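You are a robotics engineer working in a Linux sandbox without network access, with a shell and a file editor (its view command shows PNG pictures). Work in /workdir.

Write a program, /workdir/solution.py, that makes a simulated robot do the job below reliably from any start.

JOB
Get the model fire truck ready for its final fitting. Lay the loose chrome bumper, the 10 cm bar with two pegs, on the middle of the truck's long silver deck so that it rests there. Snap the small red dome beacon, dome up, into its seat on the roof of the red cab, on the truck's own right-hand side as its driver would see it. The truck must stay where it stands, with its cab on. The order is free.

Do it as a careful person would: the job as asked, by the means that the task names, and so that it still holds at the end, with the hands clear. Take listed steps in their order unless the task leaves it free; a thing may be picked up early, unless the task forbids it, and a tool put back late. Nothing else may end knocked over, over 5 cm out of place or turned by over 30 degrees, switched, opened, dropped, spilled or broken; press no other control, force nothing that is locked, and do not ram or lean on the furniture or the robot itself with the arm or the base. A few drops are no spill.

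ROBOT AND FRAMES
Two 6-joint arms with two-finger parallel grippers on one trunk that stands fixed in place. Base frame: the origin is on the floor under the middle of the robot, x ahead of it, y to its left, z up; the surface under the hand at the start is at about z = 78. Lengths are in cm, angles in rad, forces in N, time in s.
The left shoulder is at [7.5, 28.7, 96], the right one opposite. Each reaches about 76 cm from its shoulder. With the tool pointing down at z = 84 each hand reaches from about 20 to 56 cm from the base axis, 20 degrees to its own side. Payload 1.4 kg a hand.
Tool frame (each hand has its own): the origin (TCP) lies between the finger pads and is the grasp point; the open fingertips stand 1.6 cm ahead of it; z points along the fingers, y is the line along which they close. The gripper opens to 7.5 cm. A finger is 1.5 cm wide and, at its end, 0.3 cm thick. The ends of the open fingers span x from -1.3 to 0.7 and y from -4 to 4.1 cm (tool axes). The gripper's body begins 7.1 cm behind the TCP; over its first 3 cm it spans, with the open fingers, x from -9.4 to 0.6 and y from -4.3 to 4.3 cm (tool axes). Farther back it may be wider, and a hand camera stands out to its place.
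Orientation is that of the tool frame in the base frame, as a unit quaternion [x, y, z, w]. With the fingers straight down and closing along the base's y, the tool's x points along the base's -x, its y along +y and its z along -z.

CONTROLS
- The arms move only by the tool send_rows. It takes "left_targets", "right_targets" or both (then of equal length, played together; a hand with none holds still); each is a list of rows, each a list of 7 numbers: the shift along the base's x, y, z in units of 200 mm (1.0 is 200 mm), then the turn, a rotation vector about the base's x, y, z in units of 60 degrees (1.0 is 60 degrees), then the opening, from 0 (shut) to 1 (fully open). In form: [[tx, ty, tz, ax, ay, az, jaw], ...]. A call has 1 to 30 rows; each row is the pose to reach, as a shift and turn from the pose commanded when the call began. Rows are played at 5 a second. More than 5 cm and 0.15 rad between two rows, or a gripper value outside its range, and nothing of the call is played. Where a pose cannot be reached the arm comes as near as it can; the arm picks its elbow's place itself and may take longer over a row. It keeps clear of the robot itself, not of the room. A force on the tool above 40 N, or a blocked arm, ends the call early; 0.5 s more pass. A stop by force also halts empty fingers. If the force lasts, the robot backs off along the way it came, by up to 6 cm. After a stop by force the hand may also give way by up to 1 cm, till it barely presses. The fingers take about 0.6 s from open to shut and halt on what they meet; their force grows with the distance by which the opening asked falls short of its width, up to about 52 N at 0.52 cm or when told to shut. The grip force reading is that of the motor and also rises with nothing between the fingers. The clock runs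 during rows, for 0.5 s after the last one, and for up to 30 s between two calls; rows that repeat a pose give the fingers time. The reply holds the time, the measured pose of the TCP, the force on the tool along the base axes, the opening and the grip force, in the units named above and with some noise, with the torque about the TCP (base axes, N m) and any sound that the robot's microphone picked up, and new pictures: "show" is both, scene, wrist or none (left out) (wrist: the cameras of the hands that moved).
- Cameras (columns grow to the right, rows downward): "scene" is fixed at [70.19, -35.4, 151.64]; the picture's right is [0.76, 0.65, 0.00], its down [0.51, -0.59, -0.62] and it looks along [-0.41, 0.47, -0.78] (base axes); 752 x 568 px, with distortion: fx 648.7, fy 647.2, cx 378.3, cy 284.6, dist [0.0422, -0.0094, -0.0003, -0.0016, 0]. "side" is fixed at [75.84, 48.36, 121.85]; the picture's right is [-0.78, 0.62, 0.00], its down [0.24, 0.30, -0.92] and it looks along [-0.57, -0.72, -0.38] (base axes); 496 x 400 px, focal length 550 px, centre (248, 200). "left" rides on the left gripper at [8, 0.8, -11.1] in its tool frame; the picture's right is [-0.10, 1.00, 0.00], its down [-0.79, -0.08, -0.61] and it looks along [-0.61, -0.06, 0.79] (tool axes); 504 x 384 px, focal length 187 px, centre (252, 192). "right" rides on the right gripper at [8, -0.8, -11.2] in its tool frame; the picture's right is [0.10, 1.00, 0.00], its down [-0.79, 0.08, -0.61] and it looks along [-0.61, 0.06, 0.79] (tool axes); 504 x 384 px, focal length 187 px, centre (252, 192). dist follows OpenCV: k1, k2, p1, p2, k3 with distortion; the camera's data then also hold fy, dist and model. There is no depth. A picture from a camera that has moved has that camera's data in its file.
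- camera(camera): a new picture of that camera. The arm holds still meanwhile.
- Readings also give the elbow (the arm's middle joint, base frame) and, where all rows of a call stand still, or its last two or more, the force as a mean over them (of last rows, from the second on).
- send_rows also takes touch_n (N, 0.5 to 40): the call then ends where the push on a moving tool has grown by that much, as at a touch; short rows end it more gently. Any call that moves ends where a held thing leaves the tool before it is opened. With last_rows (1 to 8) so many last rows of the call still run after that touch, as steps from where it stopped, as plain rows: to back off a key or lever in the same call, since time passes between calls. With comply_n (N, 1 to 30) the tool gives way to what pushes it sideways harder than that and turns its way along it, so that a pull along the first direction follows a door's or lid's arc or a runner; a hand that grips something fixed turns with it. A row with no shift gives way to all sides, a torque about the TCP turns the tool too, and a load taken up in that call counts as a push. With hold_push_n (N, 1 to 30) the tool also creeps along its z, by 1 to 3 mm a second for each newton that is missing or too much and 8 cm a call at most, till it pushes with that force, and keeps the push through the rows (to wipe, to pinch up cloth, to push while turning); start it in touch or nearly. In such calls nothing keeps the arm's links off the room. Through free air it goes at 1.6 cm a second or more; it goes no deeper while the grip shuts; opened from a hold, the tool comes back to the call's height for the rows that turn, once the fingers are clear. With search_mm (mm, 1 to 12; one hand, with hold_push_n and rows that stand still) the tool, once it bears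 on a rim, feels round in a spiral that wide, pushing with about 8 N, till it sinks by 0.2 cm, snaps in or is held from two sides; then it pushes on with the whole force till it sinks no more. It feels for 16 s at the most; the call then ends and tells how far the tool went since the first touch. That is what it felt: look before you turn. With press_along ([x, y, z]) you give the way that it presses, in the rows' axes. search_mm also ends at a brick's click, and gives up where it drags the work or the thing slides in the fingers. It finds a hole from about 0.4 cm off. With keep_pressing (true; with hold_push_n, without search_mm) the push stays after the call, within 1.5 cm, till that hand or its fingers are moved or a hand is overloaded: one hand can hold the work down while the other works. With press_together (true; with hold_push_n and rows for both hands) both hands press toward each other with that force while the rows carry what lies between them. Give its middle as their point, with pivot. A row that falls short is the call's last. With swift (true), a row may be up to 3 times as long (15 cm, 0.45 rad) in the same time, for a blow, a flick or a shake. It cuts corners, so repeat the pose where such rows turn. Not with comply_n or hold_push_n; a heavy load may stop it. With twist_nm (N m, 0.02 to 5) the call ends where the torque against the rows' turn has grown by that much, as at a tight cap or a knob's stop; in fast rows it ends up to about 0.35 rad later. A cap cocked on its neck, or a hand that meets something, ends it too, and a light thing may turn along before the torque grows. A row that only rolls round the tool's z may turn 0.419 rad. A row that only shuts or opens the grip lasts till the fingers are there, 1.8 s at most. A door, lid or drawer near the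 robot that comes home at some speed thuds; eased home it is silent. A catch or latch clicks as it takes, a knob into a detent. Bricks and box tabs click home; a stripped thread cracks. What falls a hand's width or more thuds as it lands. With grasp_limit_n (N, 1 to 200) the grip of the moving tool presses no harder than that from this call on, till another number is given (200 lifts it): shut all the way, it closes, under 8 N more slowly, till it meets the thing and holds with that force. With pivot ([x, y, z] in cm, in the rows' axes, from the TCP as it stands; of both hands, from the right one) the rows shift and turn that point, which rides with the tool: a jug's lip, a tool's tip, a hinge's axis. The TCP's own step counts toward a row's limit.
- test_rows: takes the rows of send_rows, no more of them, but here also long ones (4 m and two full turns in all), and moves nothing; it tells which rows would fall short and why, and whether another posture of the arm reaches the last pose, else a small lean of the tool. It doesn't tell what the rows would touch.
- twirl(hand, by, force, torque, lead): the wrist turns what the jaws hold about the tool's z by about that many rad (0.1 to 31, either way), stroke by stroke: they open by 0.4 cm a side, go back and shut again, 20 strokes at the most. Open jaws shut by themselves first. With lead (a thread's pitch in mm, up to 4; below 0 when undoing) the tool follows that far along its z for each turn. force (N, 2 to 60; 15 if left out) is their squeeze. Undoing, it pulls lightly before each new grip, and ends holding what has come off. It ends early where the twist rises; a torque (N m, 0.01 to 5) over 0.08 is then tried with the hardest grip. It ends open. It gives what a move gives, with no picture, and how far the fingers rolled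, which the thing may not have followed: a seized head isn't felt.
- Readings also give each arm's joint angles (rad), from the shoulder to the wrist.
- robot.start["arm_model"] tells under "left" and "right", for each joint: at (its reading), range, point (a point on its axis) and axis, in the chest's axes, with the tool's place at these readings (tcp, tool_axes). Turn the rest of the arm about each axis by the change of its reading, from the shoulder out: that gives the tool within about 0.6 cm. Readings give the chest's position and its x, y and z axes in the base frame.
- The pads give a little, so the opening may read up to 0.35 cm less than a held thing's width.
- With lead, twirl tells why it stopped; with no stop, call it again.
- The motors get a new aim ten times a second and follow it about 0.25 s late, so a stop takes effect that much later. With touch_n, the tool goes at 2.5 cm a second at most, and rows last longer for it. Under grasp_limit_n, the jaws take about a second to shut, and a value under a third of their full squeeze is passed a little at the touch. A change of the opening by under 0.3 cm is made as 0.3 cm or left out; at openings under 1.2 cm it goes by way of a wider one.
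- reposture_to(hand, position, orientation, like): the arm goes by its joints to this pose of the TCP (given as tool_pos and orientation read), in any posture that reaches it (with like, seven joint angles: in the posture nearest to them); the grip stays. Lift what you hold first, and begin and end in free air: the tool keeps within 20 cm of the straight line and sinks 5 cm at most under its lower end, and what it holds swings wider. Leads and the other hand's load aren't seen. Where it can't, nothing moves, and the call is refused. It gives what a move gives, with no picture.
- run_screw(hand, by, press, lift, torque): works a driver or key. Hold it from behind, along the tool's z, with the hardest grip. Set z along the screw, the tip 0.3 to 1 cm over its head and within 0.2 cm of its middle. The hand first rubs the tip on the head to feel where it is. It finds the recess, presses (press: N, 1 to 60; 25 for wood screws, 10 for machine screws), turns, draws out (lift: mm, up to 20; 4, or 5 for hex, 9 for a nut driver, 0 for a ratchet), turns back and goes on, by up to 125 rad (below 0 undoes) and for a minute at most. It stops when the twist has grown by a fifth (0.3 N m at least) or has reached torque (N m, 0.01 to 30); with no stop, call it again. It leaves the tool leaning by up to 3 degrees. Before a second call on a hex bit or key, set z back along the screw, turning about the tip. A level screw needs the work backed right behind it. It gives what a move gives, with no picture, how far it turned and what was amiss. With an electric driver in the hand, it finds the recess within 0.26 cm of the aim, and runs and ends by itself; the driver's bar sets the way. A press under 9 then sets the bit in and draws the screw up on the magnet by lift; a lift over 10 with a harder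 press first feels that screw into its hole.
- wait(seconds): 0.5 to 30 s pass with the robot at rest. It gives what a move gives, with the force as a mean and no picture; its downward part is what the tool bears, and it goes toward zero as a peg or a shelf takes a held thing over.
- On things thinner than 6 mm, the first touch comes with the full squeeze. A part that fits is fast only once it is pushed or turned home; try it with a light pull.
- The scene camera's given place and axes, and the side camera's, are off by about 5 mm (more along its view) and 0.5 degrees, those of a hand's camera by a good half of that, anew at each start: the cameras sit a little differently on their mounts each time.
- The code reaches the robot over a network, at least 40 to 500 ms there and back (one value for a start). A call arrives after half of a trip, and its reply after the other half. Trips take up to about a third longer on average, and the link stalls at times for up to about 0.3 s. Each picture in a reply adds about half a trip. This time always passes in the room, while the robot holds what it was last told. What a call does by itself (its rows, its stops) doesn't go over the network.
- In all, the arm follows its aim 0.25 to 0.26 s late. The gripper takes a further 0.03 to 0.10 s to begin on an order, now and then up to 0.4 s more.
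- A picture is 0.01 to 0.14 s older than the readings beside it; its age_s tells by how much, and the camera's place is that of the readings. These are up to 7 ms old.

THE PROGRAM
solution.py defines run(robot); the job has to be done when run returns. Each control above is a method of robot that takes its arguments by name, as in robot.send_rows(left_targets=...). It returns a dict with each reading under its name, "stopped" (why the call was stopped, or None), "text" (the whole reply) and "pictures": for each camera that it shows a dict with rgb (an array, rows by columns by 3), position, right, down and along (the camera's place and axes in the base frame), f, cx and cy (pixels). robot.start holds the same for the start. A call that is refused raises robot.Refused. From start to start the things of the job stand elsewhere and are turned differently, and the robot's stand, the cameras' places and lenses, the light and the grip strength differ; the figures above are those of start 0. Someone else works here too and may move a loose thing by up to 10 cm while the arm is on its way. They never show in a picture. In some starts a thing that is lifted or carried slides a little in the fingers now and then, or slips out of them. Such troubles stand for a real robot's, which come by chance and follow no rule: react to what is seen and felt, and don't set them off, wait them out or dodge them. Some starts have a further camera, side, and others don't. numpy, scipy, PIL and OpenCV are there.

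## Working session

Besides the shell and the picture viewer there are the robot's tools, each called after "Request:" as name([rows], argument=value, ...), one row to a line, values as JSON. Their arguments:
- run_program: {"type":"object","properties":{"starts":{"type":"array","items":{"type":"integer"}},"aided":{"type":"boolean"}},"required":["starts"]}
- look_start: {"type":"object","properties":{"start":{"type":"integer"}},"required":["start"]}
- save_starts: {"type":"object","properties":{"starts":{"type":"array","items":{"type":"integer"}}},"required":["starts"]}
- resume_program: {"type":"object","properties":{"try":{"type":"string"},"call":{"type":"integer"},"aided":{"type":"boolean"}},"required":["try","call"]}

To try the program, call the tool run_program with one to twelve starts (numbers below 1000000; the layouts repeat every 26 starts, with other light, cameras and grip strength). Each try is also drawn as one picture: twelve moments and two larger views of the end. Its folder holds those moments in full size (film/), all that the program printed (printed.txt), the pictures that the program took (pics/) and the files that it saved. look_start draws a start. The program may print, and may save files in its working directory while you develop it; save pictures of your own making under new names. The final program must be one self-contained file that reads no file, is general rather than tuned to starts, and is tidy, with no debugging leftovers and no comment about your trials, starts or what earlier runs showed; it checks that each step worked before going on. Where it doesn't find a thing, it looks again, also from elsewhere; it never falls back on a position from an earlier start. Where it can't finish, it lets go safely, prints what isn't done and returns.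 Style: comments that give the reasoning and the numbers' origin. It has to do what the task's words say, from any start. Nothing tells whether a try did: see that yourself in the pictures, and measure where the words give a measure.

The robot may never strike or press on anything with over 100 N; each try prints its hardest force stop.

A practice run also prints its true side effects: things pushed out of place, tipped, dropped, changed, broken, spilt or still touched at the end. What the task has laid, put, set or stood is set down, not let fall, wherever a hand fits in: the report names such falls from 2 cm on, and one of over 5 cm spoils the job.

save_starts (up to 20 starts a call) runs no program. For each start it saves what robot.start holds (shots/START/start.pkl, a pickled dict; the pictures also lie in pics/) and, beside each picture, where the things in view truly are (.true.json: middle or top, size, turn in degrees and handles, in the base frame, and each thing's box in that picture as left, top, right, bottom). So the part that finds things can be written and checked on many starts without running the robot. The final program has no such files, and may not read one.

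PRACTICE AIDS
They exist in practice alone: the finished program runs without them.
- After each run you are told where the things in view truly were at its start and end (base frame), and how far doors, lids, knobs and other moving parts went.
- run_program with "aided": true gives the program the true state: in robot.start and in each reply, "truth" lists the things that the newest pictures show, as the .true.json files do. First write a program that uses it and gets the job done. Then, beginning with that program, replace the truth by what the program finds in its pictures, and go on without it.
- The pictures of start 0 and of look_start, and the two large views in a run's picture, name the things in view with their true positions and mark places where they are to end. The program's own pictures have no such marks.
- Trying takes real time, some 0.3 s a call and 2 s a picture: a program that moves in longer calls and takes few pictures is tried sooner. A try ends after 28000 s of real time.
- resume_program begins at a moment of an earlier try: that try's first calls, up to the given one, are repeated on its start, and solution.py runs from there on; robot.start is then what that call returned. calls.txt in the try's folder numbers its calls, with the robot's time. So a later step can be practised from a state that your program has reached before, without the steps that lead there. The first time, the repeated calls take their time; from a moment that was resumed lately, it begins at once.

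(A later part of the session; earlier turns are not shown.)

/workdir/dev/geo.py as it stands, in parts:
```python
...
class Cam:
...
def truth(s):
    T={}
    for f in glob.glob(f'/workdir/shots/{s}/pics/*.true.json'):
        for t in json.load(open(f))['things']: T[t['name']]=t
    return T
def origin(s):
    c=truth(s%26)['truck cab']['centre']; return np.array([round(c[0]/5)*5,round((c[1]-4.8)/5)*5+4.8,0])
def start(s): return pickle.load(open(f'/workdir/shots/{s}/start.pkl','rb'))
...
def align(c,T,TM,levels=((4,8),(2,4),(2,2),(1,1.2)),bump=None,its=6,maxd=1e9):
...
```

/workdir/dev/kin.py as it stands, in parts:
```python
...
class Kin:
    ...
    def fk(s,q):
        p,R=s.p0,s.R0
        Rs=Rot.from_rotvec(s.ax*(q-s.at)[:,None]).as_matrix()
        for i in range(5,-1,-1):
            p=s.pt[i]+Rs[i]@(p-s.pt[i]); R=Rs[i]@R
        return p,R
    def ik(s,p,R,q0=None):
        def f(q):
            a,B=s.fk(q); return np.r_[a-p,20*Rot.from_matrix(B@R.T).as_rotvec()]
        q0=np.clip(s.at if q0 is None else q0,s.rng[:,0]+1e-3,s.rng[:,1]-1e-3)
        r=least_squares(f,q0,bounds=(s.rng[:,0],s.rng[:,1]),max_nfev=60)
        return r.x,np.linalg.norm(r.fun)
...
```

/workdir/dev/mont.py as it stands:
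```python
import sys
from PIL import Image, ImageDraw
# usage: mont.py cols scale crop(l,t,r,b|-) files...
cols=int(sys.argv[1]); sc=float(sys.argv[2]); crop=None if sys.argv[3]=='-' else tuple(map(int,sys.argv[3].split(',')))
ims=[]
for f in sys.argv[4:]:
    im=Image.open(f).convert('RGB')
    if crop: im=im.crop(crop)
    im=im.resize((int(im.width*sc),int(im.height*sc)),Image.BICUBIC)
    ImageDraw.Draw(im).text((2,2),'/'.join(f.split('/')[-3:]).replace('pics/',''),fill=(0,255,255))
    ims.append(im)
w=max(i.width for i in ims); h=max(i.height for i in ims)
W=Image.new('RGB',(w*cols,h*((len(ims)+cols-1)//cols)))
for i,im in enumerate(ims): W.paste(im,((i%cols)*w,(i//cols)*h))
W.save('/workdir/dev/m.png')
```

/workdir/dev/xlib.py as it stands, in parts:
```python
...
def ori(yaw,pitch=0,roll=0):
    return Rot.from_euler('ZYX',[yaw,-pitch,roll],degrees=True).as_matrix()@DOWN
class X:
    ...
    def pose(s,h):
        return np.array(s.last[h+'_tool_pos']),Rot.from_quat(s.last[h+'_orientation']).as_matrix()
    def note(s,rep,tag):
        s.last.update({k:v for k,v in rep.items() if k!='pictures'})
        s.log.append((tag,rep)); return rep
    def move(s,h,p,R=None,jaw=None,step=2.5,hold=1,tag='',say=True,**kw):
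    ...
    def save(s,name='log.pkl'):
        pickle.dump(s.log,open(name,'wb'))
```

View /workdir/dev/m.png

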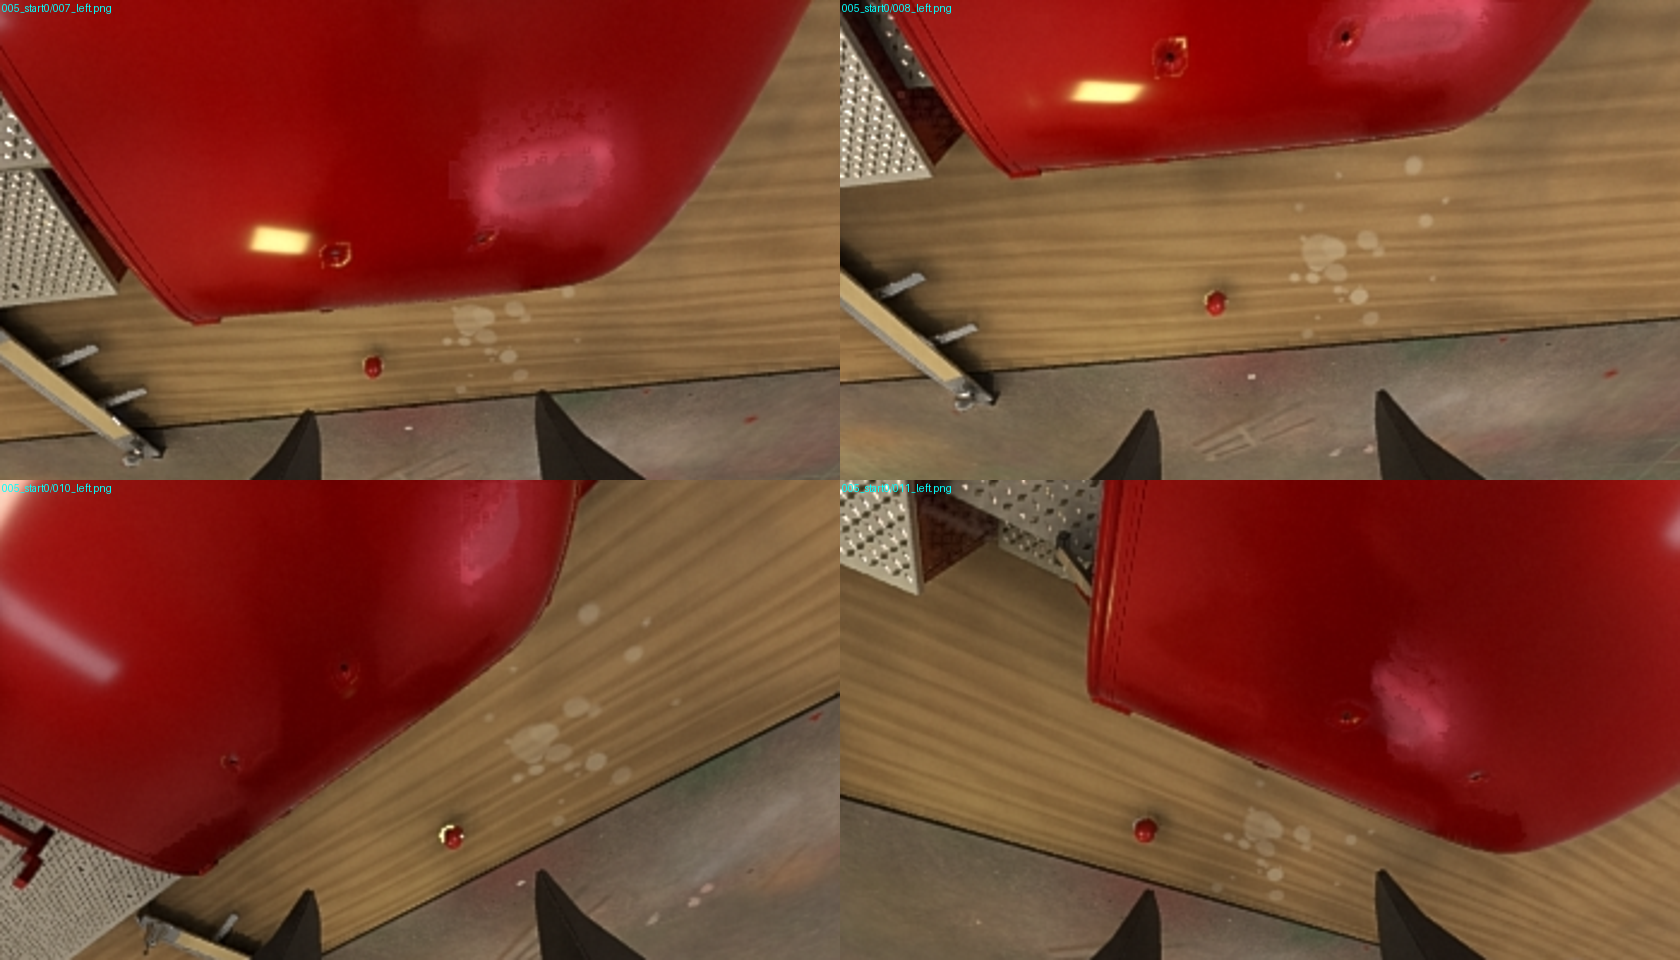

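```bash
cd /workdir/dev; cat >> geo.py <<'E'
def hand_align(c,T,TM,bump,tries=((0,0,0),(2,0,0),(-2,0,0),(0,2,0),(0,-2,0),(3,3,0),(-3,3,0),(3,-3,0),(-3,-3,0))):
    best=(-2,c.p,c.R); p0,R0=c.p.copy(),c.R.copy()
    for w in tries:
        c.p=p0.copy(); c.R=Rot.from_rotvec(np.radians(w)).as_matrix()@R0
        try: q,m=align(c,T,TM,((6,14),(4,8),(3,4),(2,2)),bump,its=8,maxd=55)
        except Exception: continue
        if q>best[0]: best=(q,c.p,c.R)
        if q>.85: break
    _,c.p,c.R=best
    c.q,m=align(c,T,TM,((1,1.5),),bump,its=4,maxd=50)
    return c.q
E
cat > o4.py <<'E'
from geo import *
import sys
T,TM,_=pickle.load(open('ortho.pkl','rb'))
run=sys.argv[1]; s=int(run.split('start')[1]); n=int(sys.argv[2]); o=origin(s)
L=pickle.load(open(f'../runs/{run}/log.pkl','rb')); bump=np.array(truth(s%26)['chrome bumper']['centre'])-o
out=[]
for i,(t,r) in enumerate(L[:n]):
    for h in ('left','right'):
        if h not in r.get('pictures',{}): continue
        c=Cam(r['pictures'][h],o); q=hand_align(c,T,TM,bump)
        p=np.array(r[h+'_tool_pos'])-o; Rt=Rot.from_quat(r[h+'_orientation']).as_matrix(); D=c.R@c.R0.T
        tcp=c.p+D@(p-c.p0); w=np.degrees(Rot.from_matrix(D).as_rotvec())
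        print(i,t,h,f'q{q:.2f} dcam',c.p-c.p0,'dtcp',tcp-p,'rot',w,'tool: ',(tcp-p)@Rt,w@Rt,flush=True)
        c.reading={k:v for k,v in r.items() if k!='pictures'}; c.hand=h; c.i=i; out.append(c)
pickle.dump(out,open(f'cams_{run}.pkl','wb'))
E
(python3 o4.py 004_start0 99 > a.txt &  python3 o4.py 005_start0 10 > b.txt; wait); cat a.txt b.txt
```

```text
1 a left q0.95 dcam [-0.77 -0.02  1.02] dtcp [-0.87  0.07  0.9 ] rot [0.44 0.61 0.11] tool:  [ 0.67 -0.24 -1.03] [-0.22  0.73 -0.08]
2 b left q0.94 dcam [-0.96  0.12  0.83] dtcp [-1.03  0.19  0.75] rot [ 0.38  0.37 -0.  ] tool:  [ 0.88 -0.17 -0.92] [-0.23  0.47  0.04]
3 c left q0.95 dcam [-0.81 -0.01  0.71] dtcp [-0.85  0.03  0.67] rot [ 0.26  0.23 -0.04] tool:  [ 0.72  0.01 -0.8 ] [-0.24  0.24  0.08]
4 d left q0.96 dcam [-0.34  0.07  0.53] dtcp [-0.28  0.12  0.58] rot [ 0.3  -0.31 -0.04] tool:  [ 0.03  0.32 -0.57] [ 0.11 -0.41  0.02]
5 e left q0.97 dcam [-0.3   0.24  0.59] dtcp [-0.25  0.28  0.63] rot [ 0.2  -0.26 -0.02] tool:  [-0.12  0.35 -0.64] [ 0.13 -0.3   0.02]
7 f left q0.95 dcam [-0.7   0.24  0.72] dtcp [-0.72  0.38  0.67] rot [0.49 0.18 0.39] tool:  [ 0.8   0.11 -0.67] [-0.4   0.33 -0.4 ]
8 g left q0.95 dcam [-0.87  0.81  0.63] dtcp [-0.78  0.93  0.53] rot [ 0.66 -0.35  0.15] tool:  [ 0.79 -0.94 -0.52] [-0.23  0.71 -0.16]
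10 h left q0.96 dcam [-0.8   0.87  0.62] dtcp [-0.77  0.98  0.55] rot [ 0.57 -0.1   0.01] tool:  [ 0.86 -0.94 -0.5 ] [0.01 0.58 0.  ]
1 a left q0.95 dcam [-0.77 -0.04  1.03] dtcp [-0.86  0.05  0.9 ] rot [0.47 0.61 0.11] tool:  [ 0.66 -0.25 -1.03] [-0.26  0.74 -0.08]
2 a left q0.95 dcam [-0.84 -0.06  0.74] dtcp [-0.89 -0.02  0.67] rot [ 0.3   0.31 -0.05] tool:  [ 0.69 -0.09 -0.87] [-0.25  0.33  0.11]
3 b left q0.94 dcam [-0.93  0.05  0.57] dtcp [-0.97  0.07  0.52] rot [ 0.22  0.24 -0.12] tool:  [ 0.81  0.07 -0.75] [-0.18  0.24  0.17]
4 c left q0.95 dcam [-0.97  0.17  0.43] dtcp [-1.    0.16  0.39] rot [ 0.19  0.2  -0.18] tool:  [ 0.87  0.17 -0.62] [-0.15  0.2   0.22]
5 d left q0.94 dcam [-1.01  0.19  0.4 ] dtcp [-1.02  0.19  0.38] rot [ 0.23  0.1  -0.2 ] tool:  [ 0.89  0.19 -0.63] [-0.17  0.1   0.25]
6 e left q0.94 dcam [-0.98  0.19  0.45] dtcp [-0.98  0.19  0.44] rot [ 0.19  0.02 -0.15] tool:  [ 0.8   0.18 -0.72] [-0.13  0.02  0.2 ]
7 f left q0.90 dcam [-0.98  0.56  0.38] dtcp [-0.96  0.65  0.33] rot [ 0.43 -0.01  0.2 ] tool:  [ 1.04  0.09 -0.61] [-0.41  0.2  -0.1 ]
8 g left q0.93 dcam [-0.85  0.2   0.41] dtcp [-0.81  0.11  0.41] rot [-0.12 -0.05 -0.39] tool:  [ 0.54  0.5  -0.54] [0.21 0.01 0.35]
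9 h left q0.96 dcam [-0.46  0.08  0.46] dtcp [-0.39  0.07  0.5 ] rot [ 0.06 -0.27 -0.18] tool:  [ 0.03  0.37 -0.51] [ 0.23 -0.19  0.14]
```

```bash
cd /workdir/dev; cat > o5.py <<'E'
from geo import *
import sys
T,TM,_=pickle.load(open('ortho.pkl','rb'))
h=sys.argv[1]
for s in range(14):
    r=start(s); o=origin(s); bump=np.array(truth(s%26)['chrome bumper']['centre'])-o
    c=Cam(r['pictures'][h],o); q=hand_align(c,T,TM,bump)
    p=np.array(r[h+'_tool_pos'])-o; Rt=Rot.from_quat(r[h+'_orientation']).as_matrix(); D=c.R@c.R0.T
    tcp=c.p+D@(p-c.p0); w=np.degrees(Rot.from_matrix(D).as_rotvec())
    print(s,h,p+o,f'q{q:.2f} dcam',c.p-c.p0,'dtcp',tcp-p,'rot',w,c.f[0],c.dist.any(),flush=True)
E
export OMP_NUM_THREADS=1; (python3 o5.py left > a.txt &  python3 o5.py right > b.txt; wait); cat a.txt b.txt
```

```text
0 left [25.9   8.27 98.76] q0.90 dcam [-0.98  0.16  0.89] dtcp [-0.92  0.22  0.92] rot [ 0.2  -0.28  0.18] 187.2 False
1 left [30.57 13.09 98.81] q0.85 dcam [0.15 0.82 0.99] dtcp [-0.42  1.17  0.57] rot [1.69 2.89 0.12] 187.2 False
2 left [31.23 11.52 98.8 ] q0.93 dcam [-0.16  0.3   0.76] dtcp [-0.54  0.75  0.47] rot [0.85 2.07 2.05] 187.2 False
3 left [ 25.05  10.66 102.75] q0.89 dcam [-0.75 -0.14  0.47] dtcp [-0.54  0.2   0.61] rot [ 0.61 -0.99  1.62] 187.2 False
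4 left [31.15 12.32 98.79] q0.82 dcam [0.03 0.68 0.54] dtcp [-0.18  1.21  0.37] rot [ 3.35  1.04 -0.84] 187.2 False
5 left [29.31 15.99 98.71] q0.93 dcam [-1.07  0.19  0.34] dtcp [-0.72  0.15  0.61] rot [-1.03 -1.78  1.1 ] 187.2 False
6 left [26.12  7.9  98.86] q-1.00 dcam [-88.68  63.04  18.67] dtcp [-94.88  54.89  39.83] rot [-82.2  -67.79 -50.17] 187.2 False
7 left [ 31.34  23.83 101.3 ] q0.80 dcam [-0.11  0.25  0.8 ] dtcp [-0.15  0.58  0.75] rot [-0.93  0.46  3.7 ] 187.2 False
8 left [28.57 17.38 98.72] q-1.00 dcam [  28.03  -83.05 -156.23] dtcp [  10.72  -77.13 -136.37] rot [ 92.   -93.13 107.97] 187.2 False
9 left [ 29.47  15.43 102.46] q0.91 dcam [-0.13  0.06  0.86] dtcp [-0.56  0.77  0.53] rot [1.99 2.29 2.31] 187.2 False
10 left [29.86 14.52 98.73] q0.87 dcam [-1.2  -0.18  0.31] dtcp [-0.73  0.25  0.63] rot [ 0.08 -2.3   2.88] 187.2 False
11 left [ 27.8   18.39 102.8 ] q0.86 dcam [-0.08  1.52  1.01] dtcp [-0.61  1.25  0.66] rot [ 0.58  2.49 -2.87] 187.2 False
12 left [29.55 15.29 98.71] q0.87 dcam [-0.57  1.25  0.27] dtcp [-0.42  0.33  0.5 ] rot [-2.68 -1.13 -2.84] 187.2 False
13 left [30.06 14.16 98.75] q0.82 dcam [-1.02  0.14  0.55] dtcp [-0.58  0.23  0.88] rot [-0.16 -2.24  0.82] 187.2 False
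0 right [ 28.38 -17.44 102.78] q0.05 dcam [ -4.69 -20.83 -10.43] dtcp [ -3.87 -16.5   -8.48] rot [  6.45 -10.79  21.15] 187.2 False
1 right [ 29.88 -14.64  98.68] q0.94 dcam [-1.57  0.08 -0.34] dtcp [-0.87  1.27  0.32] rot [ 1.86 -4.3   5.79] 187.2 False
2 right [ 27.07 -45.36  98.38] q0.09 dcam [  1.57 -11.78 -27.74] dtcp [  4.65 -17.59 -22.74] rot [-10.64 -26.25 -23.96] 187.2 False
3 right [ 30.31 -13.95  98.71] q0.79 dcam [-0.76  0.36  0.02] dtcp [-0.97  0.71 -0.1 ] rot [1.7  1.04 0.12] 187.2 False
4 right [ 25.94 -46.84  98.78] q-1.00 dcam [ 242.74 -146.3   -16.18] dtcp [ 248.3  -147.13   -7.07] rot [ 58.21 -38.79 -39.08] 187.2 False
5 right [ 28.19 -43.42  98.23] q0.05 dcam [ 14.38 -11.89 -31.11] dtcp [ 16.44  -4.6  -24.89] rot [ -7.84 -38.99  48.2 ] 187.2 False
6 right [ 25.72 -46.87  98.59] q-1.00 dcam [-109.64   11.49   -0.02] dtcp [-114.37   11.42   -2.15] rot [-14.17  19.82  30.62] 187.2 False
7 right [ 28.65 -42.84  98.43] q-1.00 dcam [ 869.87  491.7  1164.11] dtcp [ 872.29  489.44 1183.91] rot [ 47.37 -90.78 -16.13] 187.2 False
8 right [ 31.78 -10.84  98.78] q0.07 dcam [ 21.71  54.29 -27.4 ] dtcp [ 18.39  40.93 -13.68] rot [-52.4  -47.23 -58.72] 187.2 False
9 right [ 27.99 -43.79  98.47] q0.08 dcam [ -8.59 -27.71 -28.4 ] dtcp [ -8.64 -17.24 -18.62] rot [ -7.53 -61.45  65.83] 187.2 False
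10 right [ 26.88 -45.72  98.63] q0.28 dcam [ 12.98  18.03 -15.39] dtcp [ 13.44  11.73 -13.41] rot [-21.09  -6.87 -16.99] 187.2 False
11 right [ 27.85 -44.48  98.44] q0.03 dcam [  0.93   0.45 -31.65] dtcp [  6.63   0.47 -19.81] rot [-39.87 -56.67  19.27] 187.2 False
12 right [ 26.05 -46.74  98.69] q0.73 dcam [-0.99  0.98 -0.16] dtcp [-0.6   1.01  0.13] rot [ 1.18 -1.93 -1.37] 187.2 False
13 right [ 27.02 -45.05  98.57] q0.59 dcam [ 1.38  3.5  -5.92] dtcp [ 2.5   2.71 -5.05] rot [-1.96 -5.93 -2.79] 187.2 False
```

```bash
cd /workdir; P=runs/005_start0/pics; python3 dev/mont.py 2 1.7 - $P/030_right.png $P/031_right.png $P/036_right.png $P/029_scene.png
```

```text
(no output)
```

View /workdir/dev/m.png

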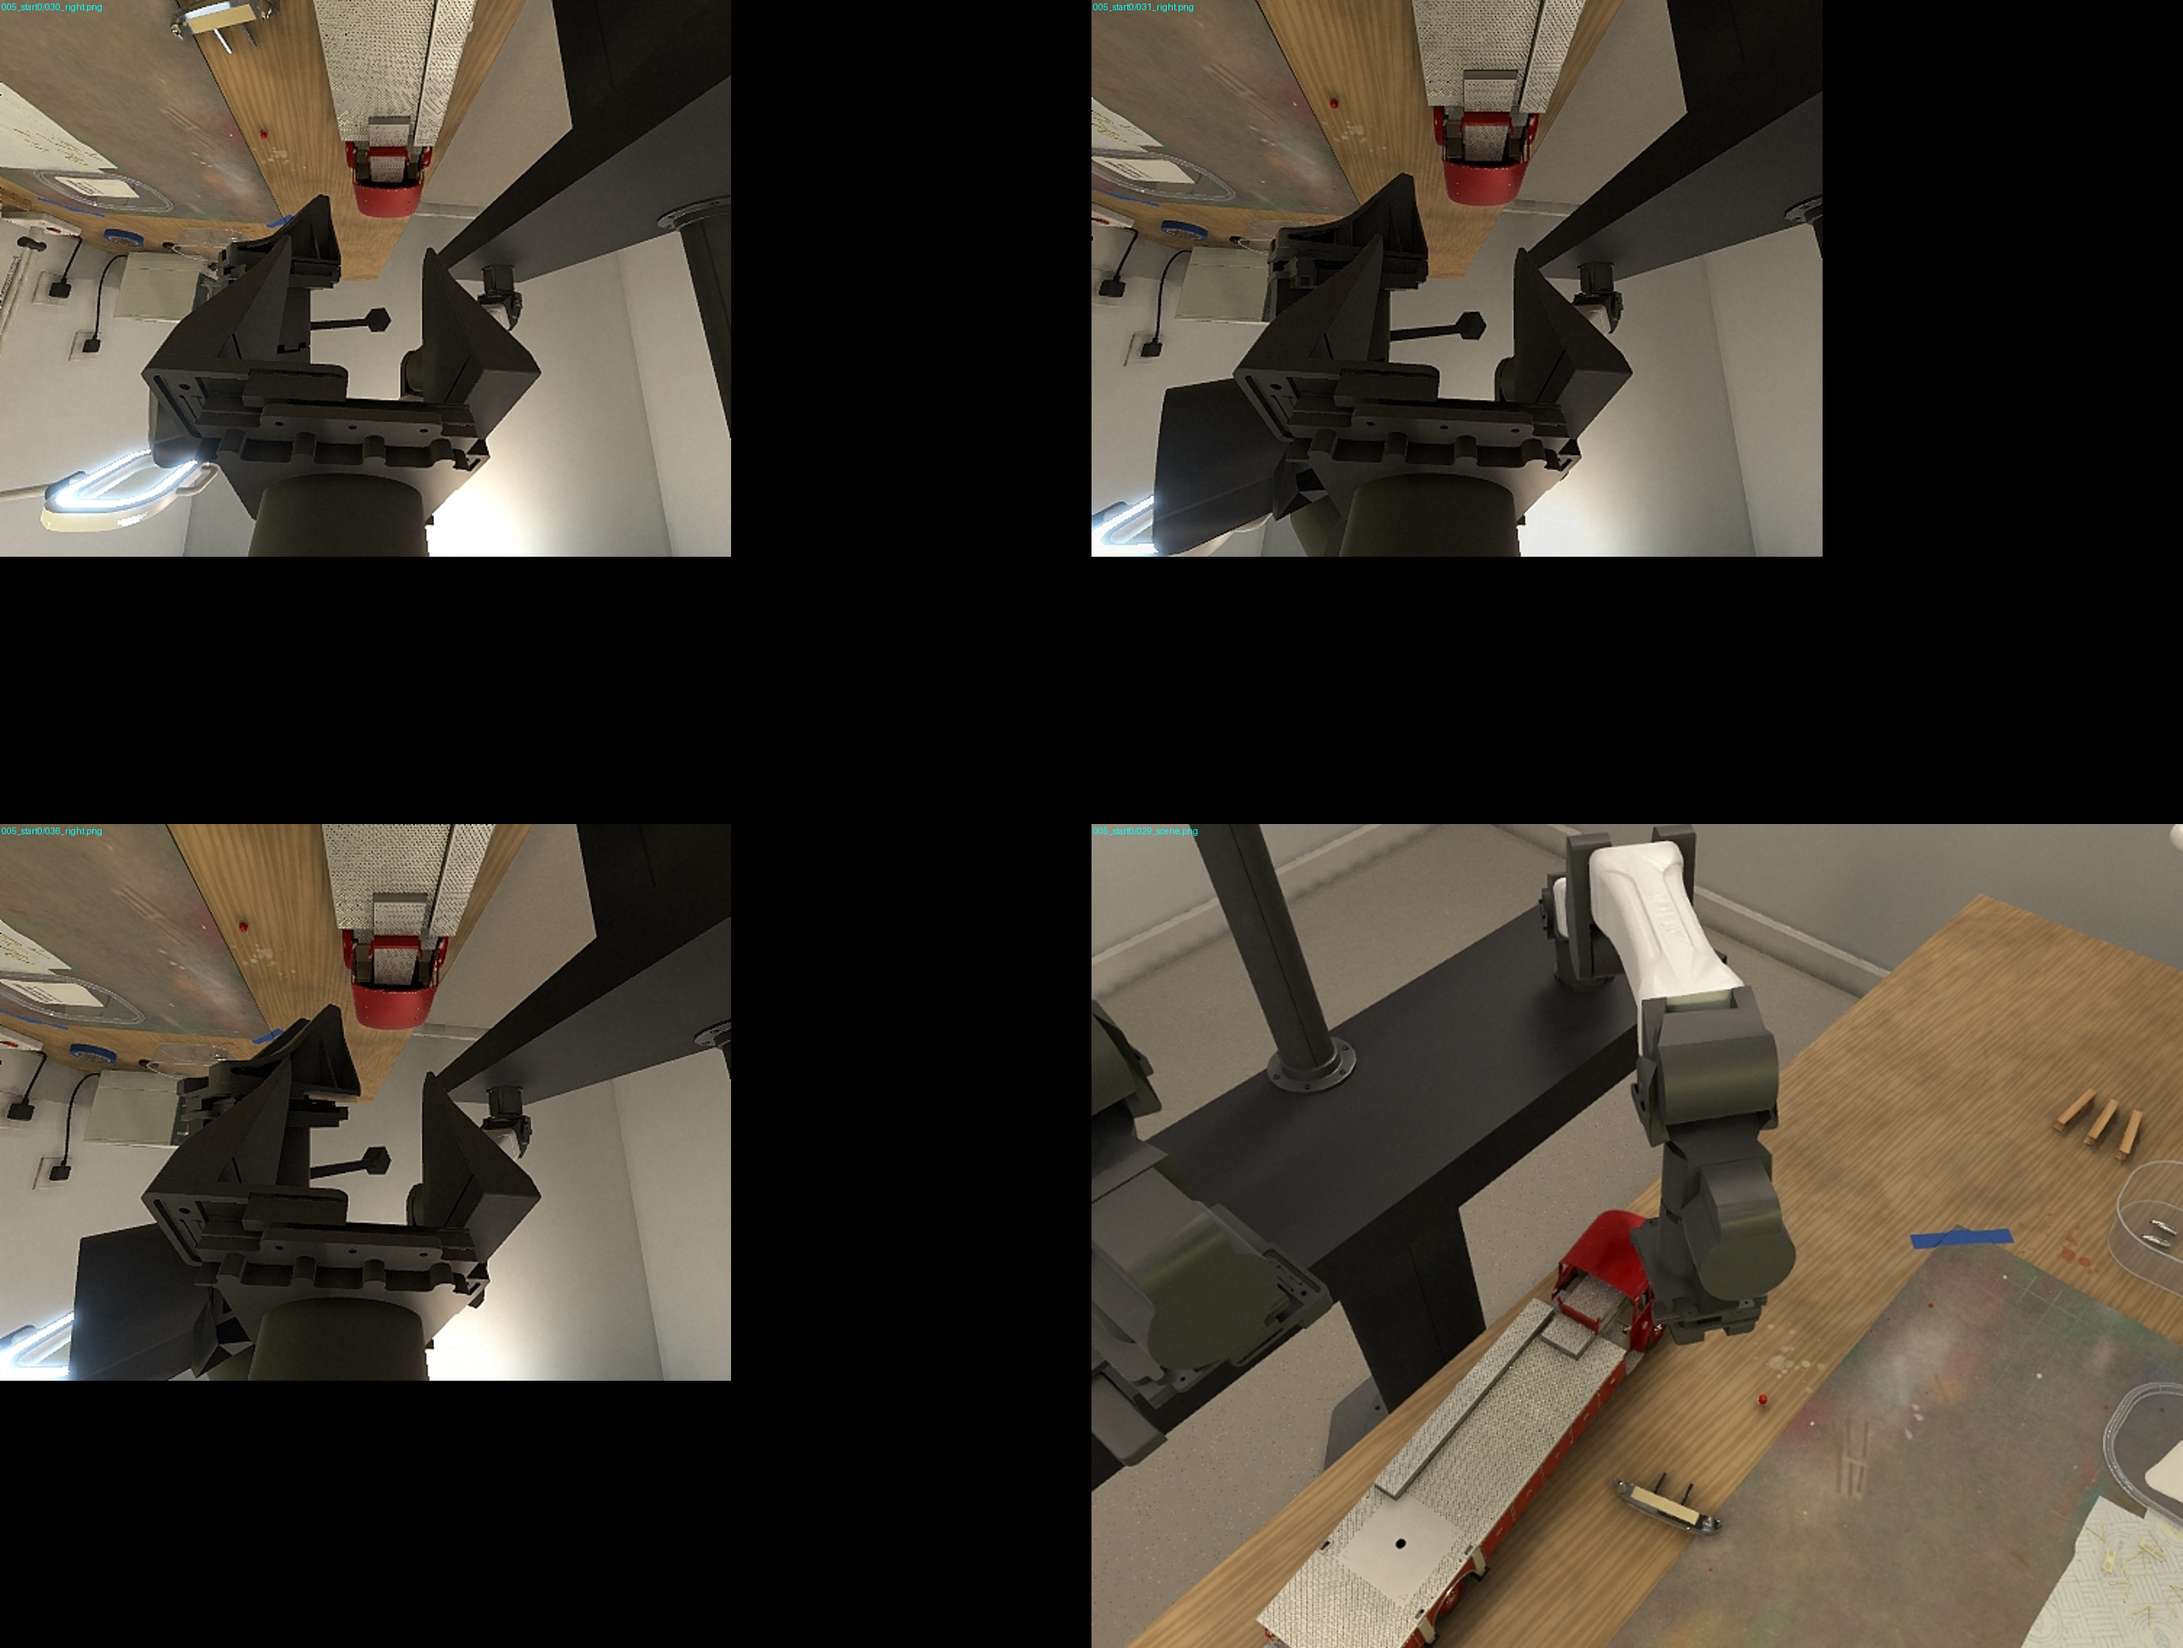

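```bash
cd /workdir; cat > dev/e3.py <<'E'
def run(robot):
    x=X(robot)
    try:
        import os; print(os.getcwd(), os.path.exists('/workdir/dev/geo.py'))
        x.move('right',[28,-30,103],ori(0),tag='away')
        x.move('left',[47,9,93],ori(-25,15),tag='a',hold=4)
        def step(d,n=1,hold=1,tag=''):
            p0,R0=x.pose('left'); q0=np.array(x.last['left_joint angles'])
            rows=[[*(np.array(d)*min(1,k/n)/20),0,0,0,1] for k in range(1,n+hold+1)]
            r=x.note(robot.send_rows(left_targets=[[float(v) for v in w] for w in rows]),tag)
            p1,R1=x.pose('left')
            print(tag,d,'moved',p1-p0,'rot',np.degrees(Rot.from_matrix(R1@R0.T).as_rotvec()),'dq',np.round(1000*(np.array(r['left_joint angles'])-q0))[[0,1,3,4,5,6]],'F',r['left_wrist_force'],r['time_s'])
        for i in range(3): step([0,0,0],hold=4,tag='still')
        for i in range(8): step([0,0,-.2],tag='dn')
        for i in range(2): step([0,0,0],hold=4,tag='still')
        for i in range(8): step([0,0,.2],tag='up')
        for i in range(6): step([0,.2,0],tag='y+')
        for i in range(8): step([0,-.2,0],tag='y-')
        for i in range(6): step([.2,0,0],tag='x+')
        for i in range(8): step([-.2,0,0],tag='x-')
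        for i in range(2): step([0,0,0],hold=20,tag='still')
    finally:
        x.save()
E
cat dev/xlib.py dev/e3.py > solution.py
```

```text
(no output)
```

Request:
run_program(starts=[1])

```text
start 1: the program ran to its end; ended at 78 s after 53 calls; force stops 0; side effects: none; picture: runs/006_start1/film.png
truly, at the start (base frame, cm): chrome bumper middle [56.3, -9.4, 79.2], turned 9.0 degrees; truck deck top [45.2, -8.8, 83.8], turned -90.0 degrees; truck cab middle [45.0, 9.8, 83.8], turned -90.0 degrees; front left wheel middle [40.8, 7.5, 80.1], turned to -0.0 degrees (shut 0.0, open 360.0); rear left wheel middle [41.5, -20.4, 80.1], turned to -0.0 degrees (shut 0.0, open 360.0); boom rest middle [45.0, 2.3, 85.1], turned -90.0 degrees; model fire truck middle [44.9, -7.9, 82.1], turned -90.0 degrees; front right wheel middle [49.2, 7.5, 80.1], turned to -0.0 degrees (shut 0.0, open 360.0); rear right wheel middle [48.4, -20.4, 80.1], turned to -0.0 degrees (shut 0.0, open 360.0); roof beacon middle [57.0, 7.0, 78.6], turned -90.0 degrees
truly, at the end (base frame, cm): chrome bumper middle [56.3, -9.4, 79.2], turned 9.0 degrees; truck deck top [45.2, -8.8, 83.8], turned -90.0 degrees; truck cab middle [45.0, 9.8, 83.8], turned -90.0 degrees; boom rest middle [45.0, 2.3, 85.1], turned -90.0 degrees; front right wheel middle [49.2, 7.5, 80.1], turned to -0.0 degrees (shut 0.0, open 360.0); front left wheel middle [40.8, 7.5, 80.1], turned to -0.0 degrees (shut 0.0, open 360.0); roof beacon middle [57.0, 7.0, 78.6], turned -90.0 degrees; model fire truck middle [44.9, -7.9, 82.1], turned -90.0 degrees; rear left wheel middle [41.5, -20.4, 80.1], turned to -0.0 degrees (shut 0.0, open 360.0); rear right wheel middle [48.4,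 -20.4, 80.1], turned to -0.0 degrees (shut 0.0, open 360.0)
truly, parts that move: front left wheel turns from 0 (shut) to 360 (open) degrees: -0 at the start, -0 to -0 on the way, -0 at the end; rear left wheel turns from 0 (shut) to 360 (open) degrees: -0 at the start, -0 to -0 on the way, -0 at the end; front right wheel turns from 0 (shut) to 360 (open) degrees: -0 at the start, -0 to -0 on the way, -0 at the end; rear right wheel turns from 0 (shut) to 360 (open) degrees: -0 at the start, -0 to -0 on the way, -0 at the end
1.  0.  2.] F [-2.8, 1.8, -1.9] 44.8
y- [0, -0.2, 0] moved [ 0.01 -0.12  0.07] rot [-0.14 -0.09 -0.01] dq [ 2.  0. -2.  0.  0.  2.] F [1.1, -0.4, 0.1] 46.0
y- [0, -0.2, 0] moved [-0.05 -0.22  0.07] rot [-0.12 -0.09 -0.12] dq [ 5.  0. -4.  2.  0.  3.] F [-4.2, 2.7, -2.1] 47.2
y- [0, -0.2, 0] moved [ 0.1  -0.2   0.26] rot [-0.09 -0.34  0.1 ] dq [  3.   2. -12.   4.   0.   4.] F [-4.9, 3.7, -1.7] 48.5
y- [0, -0.2, 0] moved [ 0.03 -0.23  0.01] rot [-0.14 -0.09 -0.01] dq [ 4.  5. -7.  1.  2.  3.] F [-5.6, 3.4, -1.6] 49.7
y- [0, -0.2, 0] moved [-0.01 -0.21  0.  ] rot [ 0.02  0.11 -0.  ] dq [ 3.  6. -9.  6.  0.  4.] F [-4.9, 3.8, -1.8] 50.9
x+ [0.2, 0, 0] moved [ 0.15 -0.06  0.09] rot [-0.02 -0.11  0.  ] dq [  0.   7. -17.   7.   0.   0.] F [-5.3, 4.5, -1.1] 52.1
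x+ [0.2, 0, 0] moved [ 0.22 -0.1   0.  ] rot [0. 0. 0.] dq [  0.  12. -21.   8.   0.   0.] F [-5.1, 4.2, -2.1] 53.3
x+ [0.2, 0, 0] moved [0.13 0.   0.02] rot [0. 0. 0.] dq [ -1.   7. -12.   5.  -2.   0.] F [-5.9, 2.9, -2.0] 54.5
x+ [0.2, 0, 0] moved [ 0.2  -0.03  0.03] rot [-0.02  0.    0.11] dq [ -2.  10. -19.   9.   0.  -2.] F [-5.9, 3.0, -2.0] 55.7
x+ [0.2, 0, 0] moved [0.11 0.   0.03] rot [0. 0. 0.] dq [ -2.   6. -11.   4.   0.   0.] F [-6.6, 2.1, -2.6] 56.9
x+ [0.2, 0, 0] moved [ 0.2  -0.02 -0.04] rot [0. 0. 0.] dq [  0.  10. -14.   5.   0.   0.] F [-6.0, 3.2, -1.0] 58.1
x- [-0.2, 0, 0] moved [-0.11  0.01 -0.11] rot [ 0.07  0.23 -0.09] dq [0. 0. 4. 0. 0. 0.] F [1.7, -2.0, 1.7] 59.3
x- [-0.2, 0, 0] moved [-0.31  0.08 -0.58] rot [0.4  0.74 0.03] dq [ 2.  0. 21. -5.  0.  0.] F [3.6, -2.5, 1.1] 60.5
x- [-0.2, 0, 0] moved [-0.12  0.03 -0.23] rot [ 0.09  0.33 -0.12] dq [ 0.  0. 10. -4.  0.  0.] F [6.1, -2.9, 0.3] 61.8
x- [-0.2, 0, 0] moved [-0.21  0.07 -0.03] rot [ 0.02  0.11 -0.  ] dq [  2. -10.  19.  -9.   0.   0.] F [11.3, -5.5, 1.4] 63.0
x- [-0.2, 0, 0] moved [-0.21  0.04 -0.09] rot [0. 0. 0.] dq [  0. -11.  19.  -8.   0.   0.] F [5.5, -2.3, 2.3] 64.2
x- [-0.2, 0, 0] moved [-0.11  0.02  0.03] rot [0. 0. 0.] dq [ 1. -7. 11. -4.  2.  2.] F [6.2, -2.4, 1.3] 65.4
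x- [-0.2, 0, 0] moved [-0.22  0.1  -0.05] rot [0. 0. 0.] dq [  0. -10.  21.  -8.   0.   0.] F [6.1, -2.7, 1.4] 66.6
x- [-0.2, 0, 0] moved [-0.11 -0.06  0.04] rot [0. 0. 0.] dq [ 2. -6.  5. -4.  0.  1.] F [6.0, -1.7, 1.2] 67.8
still [0, 0, 0] moved [-0.02 -0.01  0.01] rot [0. 0. 0.] dq [0. 0. 2. 0. 0. 0.] F [5.3, -2.3, 0.4] 72.8
still [0, 0, 0] moved [-0.02 -0.01  0.01] rot [-0.02 -0.11  0.  ] dq [ 2. -1.  3. -2.  0.  0.] F [10.1, -4.4, 1.2] 77.8
```

```bash
cd /workdir; cat runs/*_start1/printed.txt | cut -c1-150 | head -32
```

```text
/workdir/runs/006_start1 True
away right t 2.3 at [ 28.09 -29.81 102.9 ] err [ 0.09  0.19 -0.1 ] [-0.34  0.57 -0.34] F [-0.1, 0.7, -0.9] w 7.49 None
a left t 5.5 at [46.58  8.95 93.34] err [-0.42 -0.05  0.34] [ 0.08 -0.07  0.44] F [-6.3, 1.8, -1.3] w 7.49 None
still [0, 0, 0] moved [0.01 0.   0.01] rot [-0.03 -0.13 -0.02] dq [0. 1. 0. 0. 0. 0.] F [-5.9, 2.6, -1.5] 7.3
still [0, 0, 0] moved [0.01 0.   0.  ] rot [0. 0. 0.] dq [0. 0. 0. 0. 0. 0.] F [-6.5, 2.5, -1.7] 9.1
still [0, 0, 0] moved [0.01 0.01 0.  ] rot [0. 0. 0.] dq [0. 0. 0. 0. 0. 0.] F [-5.7, 1.5, -2.1] 10.9
dn [0, 0, -0.2] moved [ 0.06 -0.05 -0.26] rot [0.03 0.13 0.02] dq [ 0.  6.  0. -3.  0.  0.] F [-4.1, 2.7, -1.5] 12.2
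dn [0, 0, -0.2] moved [ 0.12 -0.03  0.01] rot [-0.16 -0.21 -0.03] dq [ 0.  0. -1. -5.  0.  0.] F [-2.1, 0.9, 0.0] 13.4
dn [0, 0, -0.2] moved [ 0.07 -0.01 -0.27] rot [-0.05 -0.22  0.01] dq [  0.   0.  10. -11.   0.   0.] F [0.6, 0.2, 2.4] 14.6
dn [0, 0, -0.2] moved [ 0.02  0.   -0.15] rot [0. 0. 0.] dq [ 0.  1.  5. -7.  0.  0.] F [0.1, 0.0, 1.9] 15.8
dn [0, 0, -0.2] moved [-0.09  0.04 -0.29] rot [ 0.05  0.22 -0.01] dq [ 0.  0. 11. -9.  0.  0.] F [-1.2, -0.2, 1.0] 17.0
dn [0, 0, -0.2] moved [ 0.04  0.01 -0.27] rot [0. 0. 0.] dq [  0.   0.  10. -10.   0.   0.] F [1.6, -1.6, 1.3] 18.2
dn [0, 0, -0.2] moved [ 0.05 -0.02 -0.12] rot [-0.02 -0.11  0.  ] dq [ 0.  0.  5. -5.  0.  0.] F [0.7, -1.1, 2.1] 19.4
dn [0, 0, -0.2] moved [ 0.06  0.06 -0.02] rot [ 0.14 -0.03 -0.21] dq [-2.  0.  0. -2.  0. -7.] F [-2.8, 0.9, -0.4] 20.6
still [0, 0, 0] moved [0.   0.02 0.  ] rot [0. 0. 0.] dq [ 0.  0.  0.  0.  0. -2.] F [0.0, -0.9, 2.5] 22.4
still [0, 0, 0] moved [ 0.    0.01 -0.01] rot [0. 0. 0.] dq [-1.  0.  0.  0.  0.  0.] F [-0.7, -0.4, 1.3] 24.2
up [0, 0, 0.2] moved [-0.01 -0.02  0.  ] rot [ 0.02 -0.   -0.11] dq [1. 0. 0. 0. 0. 0.] F [0.3, 0.1, 0.8] 25.5
up [0, 0, 0.2] moved [-0.01  0.01  0.01] rot [0. 0. 0.] dq [0. 0. 0. 0. 0. 0.] F [-1.4, 0.9, -0.5] 26.7
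up [0, 0, 0.2] moved [-0.11  0.06 -0.02] rot [ 0.05  0.22 -0.01] dq [0. 0. 0. 5. 0. 0.] F [-4.4, 1.6, -0.9] 27.9
up [0, 0, 0.2] moved [-0.01  0.02  0.29] rot [ 0.02  0.11 -0.  ] dq [ -1.   0. -10.  12.   0.   0.] F [-4.4, 2.1, -2.1] 29.1
up [0, 0, 0.2] moved [ 0.09 -0.02  0.36] rot [-0.06 -0.22  0.12] dq [  0.   0. -14.   9.   0.   0.] F [-5.9, 2.6, -1.8] 30.3
up [0, 0, 0.2] moved [ 0.07 -0.03  0.28] rot [-0.02 -0.11  0.  ] dq [  0.   0. -12.   9.   0.   0.] F [-4.4, 1.6, -1.3] 31.5
up [0, 0, 0.2] moved [ 0.   -0.01  0.19] rot [0. 0. 0.] dq [ 0.  0. -7.  7.  0.  0.] F [-4.8, 2.2, -1.4] 32.7
up [0, 0, 0.2] moved [0.02 0.02 0.2 ] rot [ 0.04  0.11 -0.11] dq [  0.   6. -16.  14.   0.  -1.] F [-8.6, 3.9, -2.2] 33.9
y+ [0, 0.2, 0] moved [0.07 0.12 0.05] rot [-0.02 -0.11  0.  ] dq [-4. -2.  0.  0.  0. -2.] F [0.4, -0.2, 1.1] 35.1
y+ [0, 0.2, 0] moved [-0.16  0.29 -0.39] rot [0.37 0.62 0.01] dq [-3.  0. 14. -2.  0. -4.] F [2.4, -1.9, 1.0] 36.4
y+ [0, 0.2, 0] moved [ 0.    0.17 -0.11] rot [0.03 0.13 0.02] dq [-4.  0.  5. -2.  0. -3.] F [5.1, -1.6, 0.2] 37.6
y+ [0, 0.2, 0] moved [-0.04  0.15 -0.18] rot [0.18 0.31 0.01] dq [-1.  0.  7. -1. -2. -2.] F [4.0, -2.9, 1.2] 38.8
y+ [0, 0.2, 0] moved [ 0.05  0.2  -0.06] rot [0. 0. 0.] dq [-6.  0.  2. -2. -2. -5.] F [5.0, -4.3, 1.2] 40.0
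y+ [0, 0.2, 0] moved [-0.06  0.14 -0.12] rot [ 0.02  0.11 -0.  ] dq [-1. -4. 11. -4.  0. -2.] F [5.3, -3.0, 0.6] 41.2
y- [0, -0.2, 0] moved [-0.02 -0.04  0.  ] rot [ 0.01 -0.   -0.11] dq [0. 0. 0. 0. 0. 0.] F [3.2, -2.3, 0.1] 42.4
y- [0, -0.2, 0] moved [ 0.13 -0.1   0.16] rot [-0.2  -0.31  0.11] dq [ 1.  0. -6. -1.  0.  0.] F [-2.5, 1.2, -1.8] 43.6
```

```bash
cd /workdir/dev; cat > f1.py <<'E'
from kin import *
import pickle, matplotlib; matplotlib.use('Agg')
import matplotlib.pyplot as plt
d=pickle.load(open('../shots/1/start.pkl','rb')); K=Kin(d,'left')
L=pickle.load(open('../runs/006_start1/log.pkl','rb'))[1:]
D={'still':[0,0,0],'dn':[0,0,-.2],'up':[0,0,.2],'y+':[0,.2,0],'y-':[0,-.2,0],'x+':[.2,0,0],'x-':[-.2,0,0],'a':[0,0,0]}
p=np.array([47,9,93.]); R=ori(-25,15); out=[]
for t,r in L:
    p=p+D[t]; q=np.array(r['left_joint angles'])[K.idx]; qc,e=K.ik(p,R,q); a,B=K.fk(q)
    out.append(np.r_[qc-q,q]); 
print('fk err',a-r['left_tool_pos'],np.degrees(Rot.from_matrix(B@Rot.from_quat(r['left_orientation']).as_matrix().T).as_rotvec()))
out=np.array(out); f,ax=plt.subplots(2,3,figsize=(12,5))
for j in range(6): ax.flat[j].plot(1000*(out[:,6+j]-out[0,6+j]),1000*out[:,j],'.-'); ax.flat[j].set_title(f'j{j} lead vs q')
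plt.tight_layout(); plt.savefig('m.png',dpi=80)
E
python3 f1.py
```

```text
Traceback (most recent call last):
  File "/workdir/dev/f1.py", line 2, in <module>
    import pickle, matplotlib; matplotlib.use('Agg')
    ^^^^^^^^^^^^^^^^^^^^^^^^^
ModuleNotFoundError: No module named 'matplotlib'
```

```bash
cd /workdir/dev; sed -i "s/, matplotlib; matplotlib.use('Agg')//; /matplotlib/d; /plt/d; /ax.flat/d" f1.py; cat >> f1.py <<'E'
out=np.array(out)
for j in range(6): print(j,' '.join(f'{1000*v:.0f}' for v in out[:,j]))
E
python3 f1.py
```

```text
fk err [-0.00617205 -0.02652323 -0.05818943] [ 0.09340471  0.03089775 -0.10893123]
0 -5 -5 -5 -5 -5 -5 -5 -5 -5 -5 -5 -3 -3 -2 -3 -3 -3 -2 -2 -2 -2 -2 -2 -3 -3 -6 -3 -6 -2 0 2 4 3 4 4 5 3 1 -0 -0 -0 -2 -0 -0 2 2 4 5 7 7 7 5
1 20 19 19 19 12 12 12 11 11 11 11 11 11 11 11 11 11 11 11 11 11 6 3 -1 -6 -10 -15 -15 -11 -6 -2 3 7 10 10 8 11 8 10 10 14 14 4 -6 -16 -15 -13 -16 -15 -18 -18 -17
2 -19 -19 -19 -19 -10 -1 -3 0 -2 -5 -2 6 6 6 -2 -10 -17 -16 -10 -6 -7 0 8 1 4 4 9 6 -2 -3 -2 -8 -11 -7 -8 -7 -5 -0 -4 -2 -8 -11 2 -2 5 2 -1 3 -3 7 5 2
3 3 3 3 3 -2 -5 -2 -3 -2 -0 -3 -9 -9 -9 -1 7 10 6 5 4 5 -1 -4 -5 -6 -8 -9 -8 -5 -1 1 4 5 4 6 4 3 1 3 1 4 6 -1 -3 -6 -4 -2 -4 -2 -4 -4 -2
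4 -5 -5 -5 -5 -5 -5 -5 -5 -5 -5 -5 -5 -5 -5 -5 -5 -5 -5 -5 -5 -5 -5 -6 -7 -8 -7 -6 -7 -6 -5 -4 -3 -2 -1 -2 -1 -1 -2 -0 -1 -1 -2 -1 -1 -0 0 1 -1 -0 0 0 0
5 -11 -11 -11 -11 -11 -11 -11 -11 -11 -11 -11 -4 -2 -2 -2 -2 -2 -2 -2 -2 -2 -1 -3 -3 -4 -5 -4 -6 -2 2 3 5 6 6 6 6 4 2 0 0 -1 -3 -1 0 2 4 6 6 8 9 9 9
```

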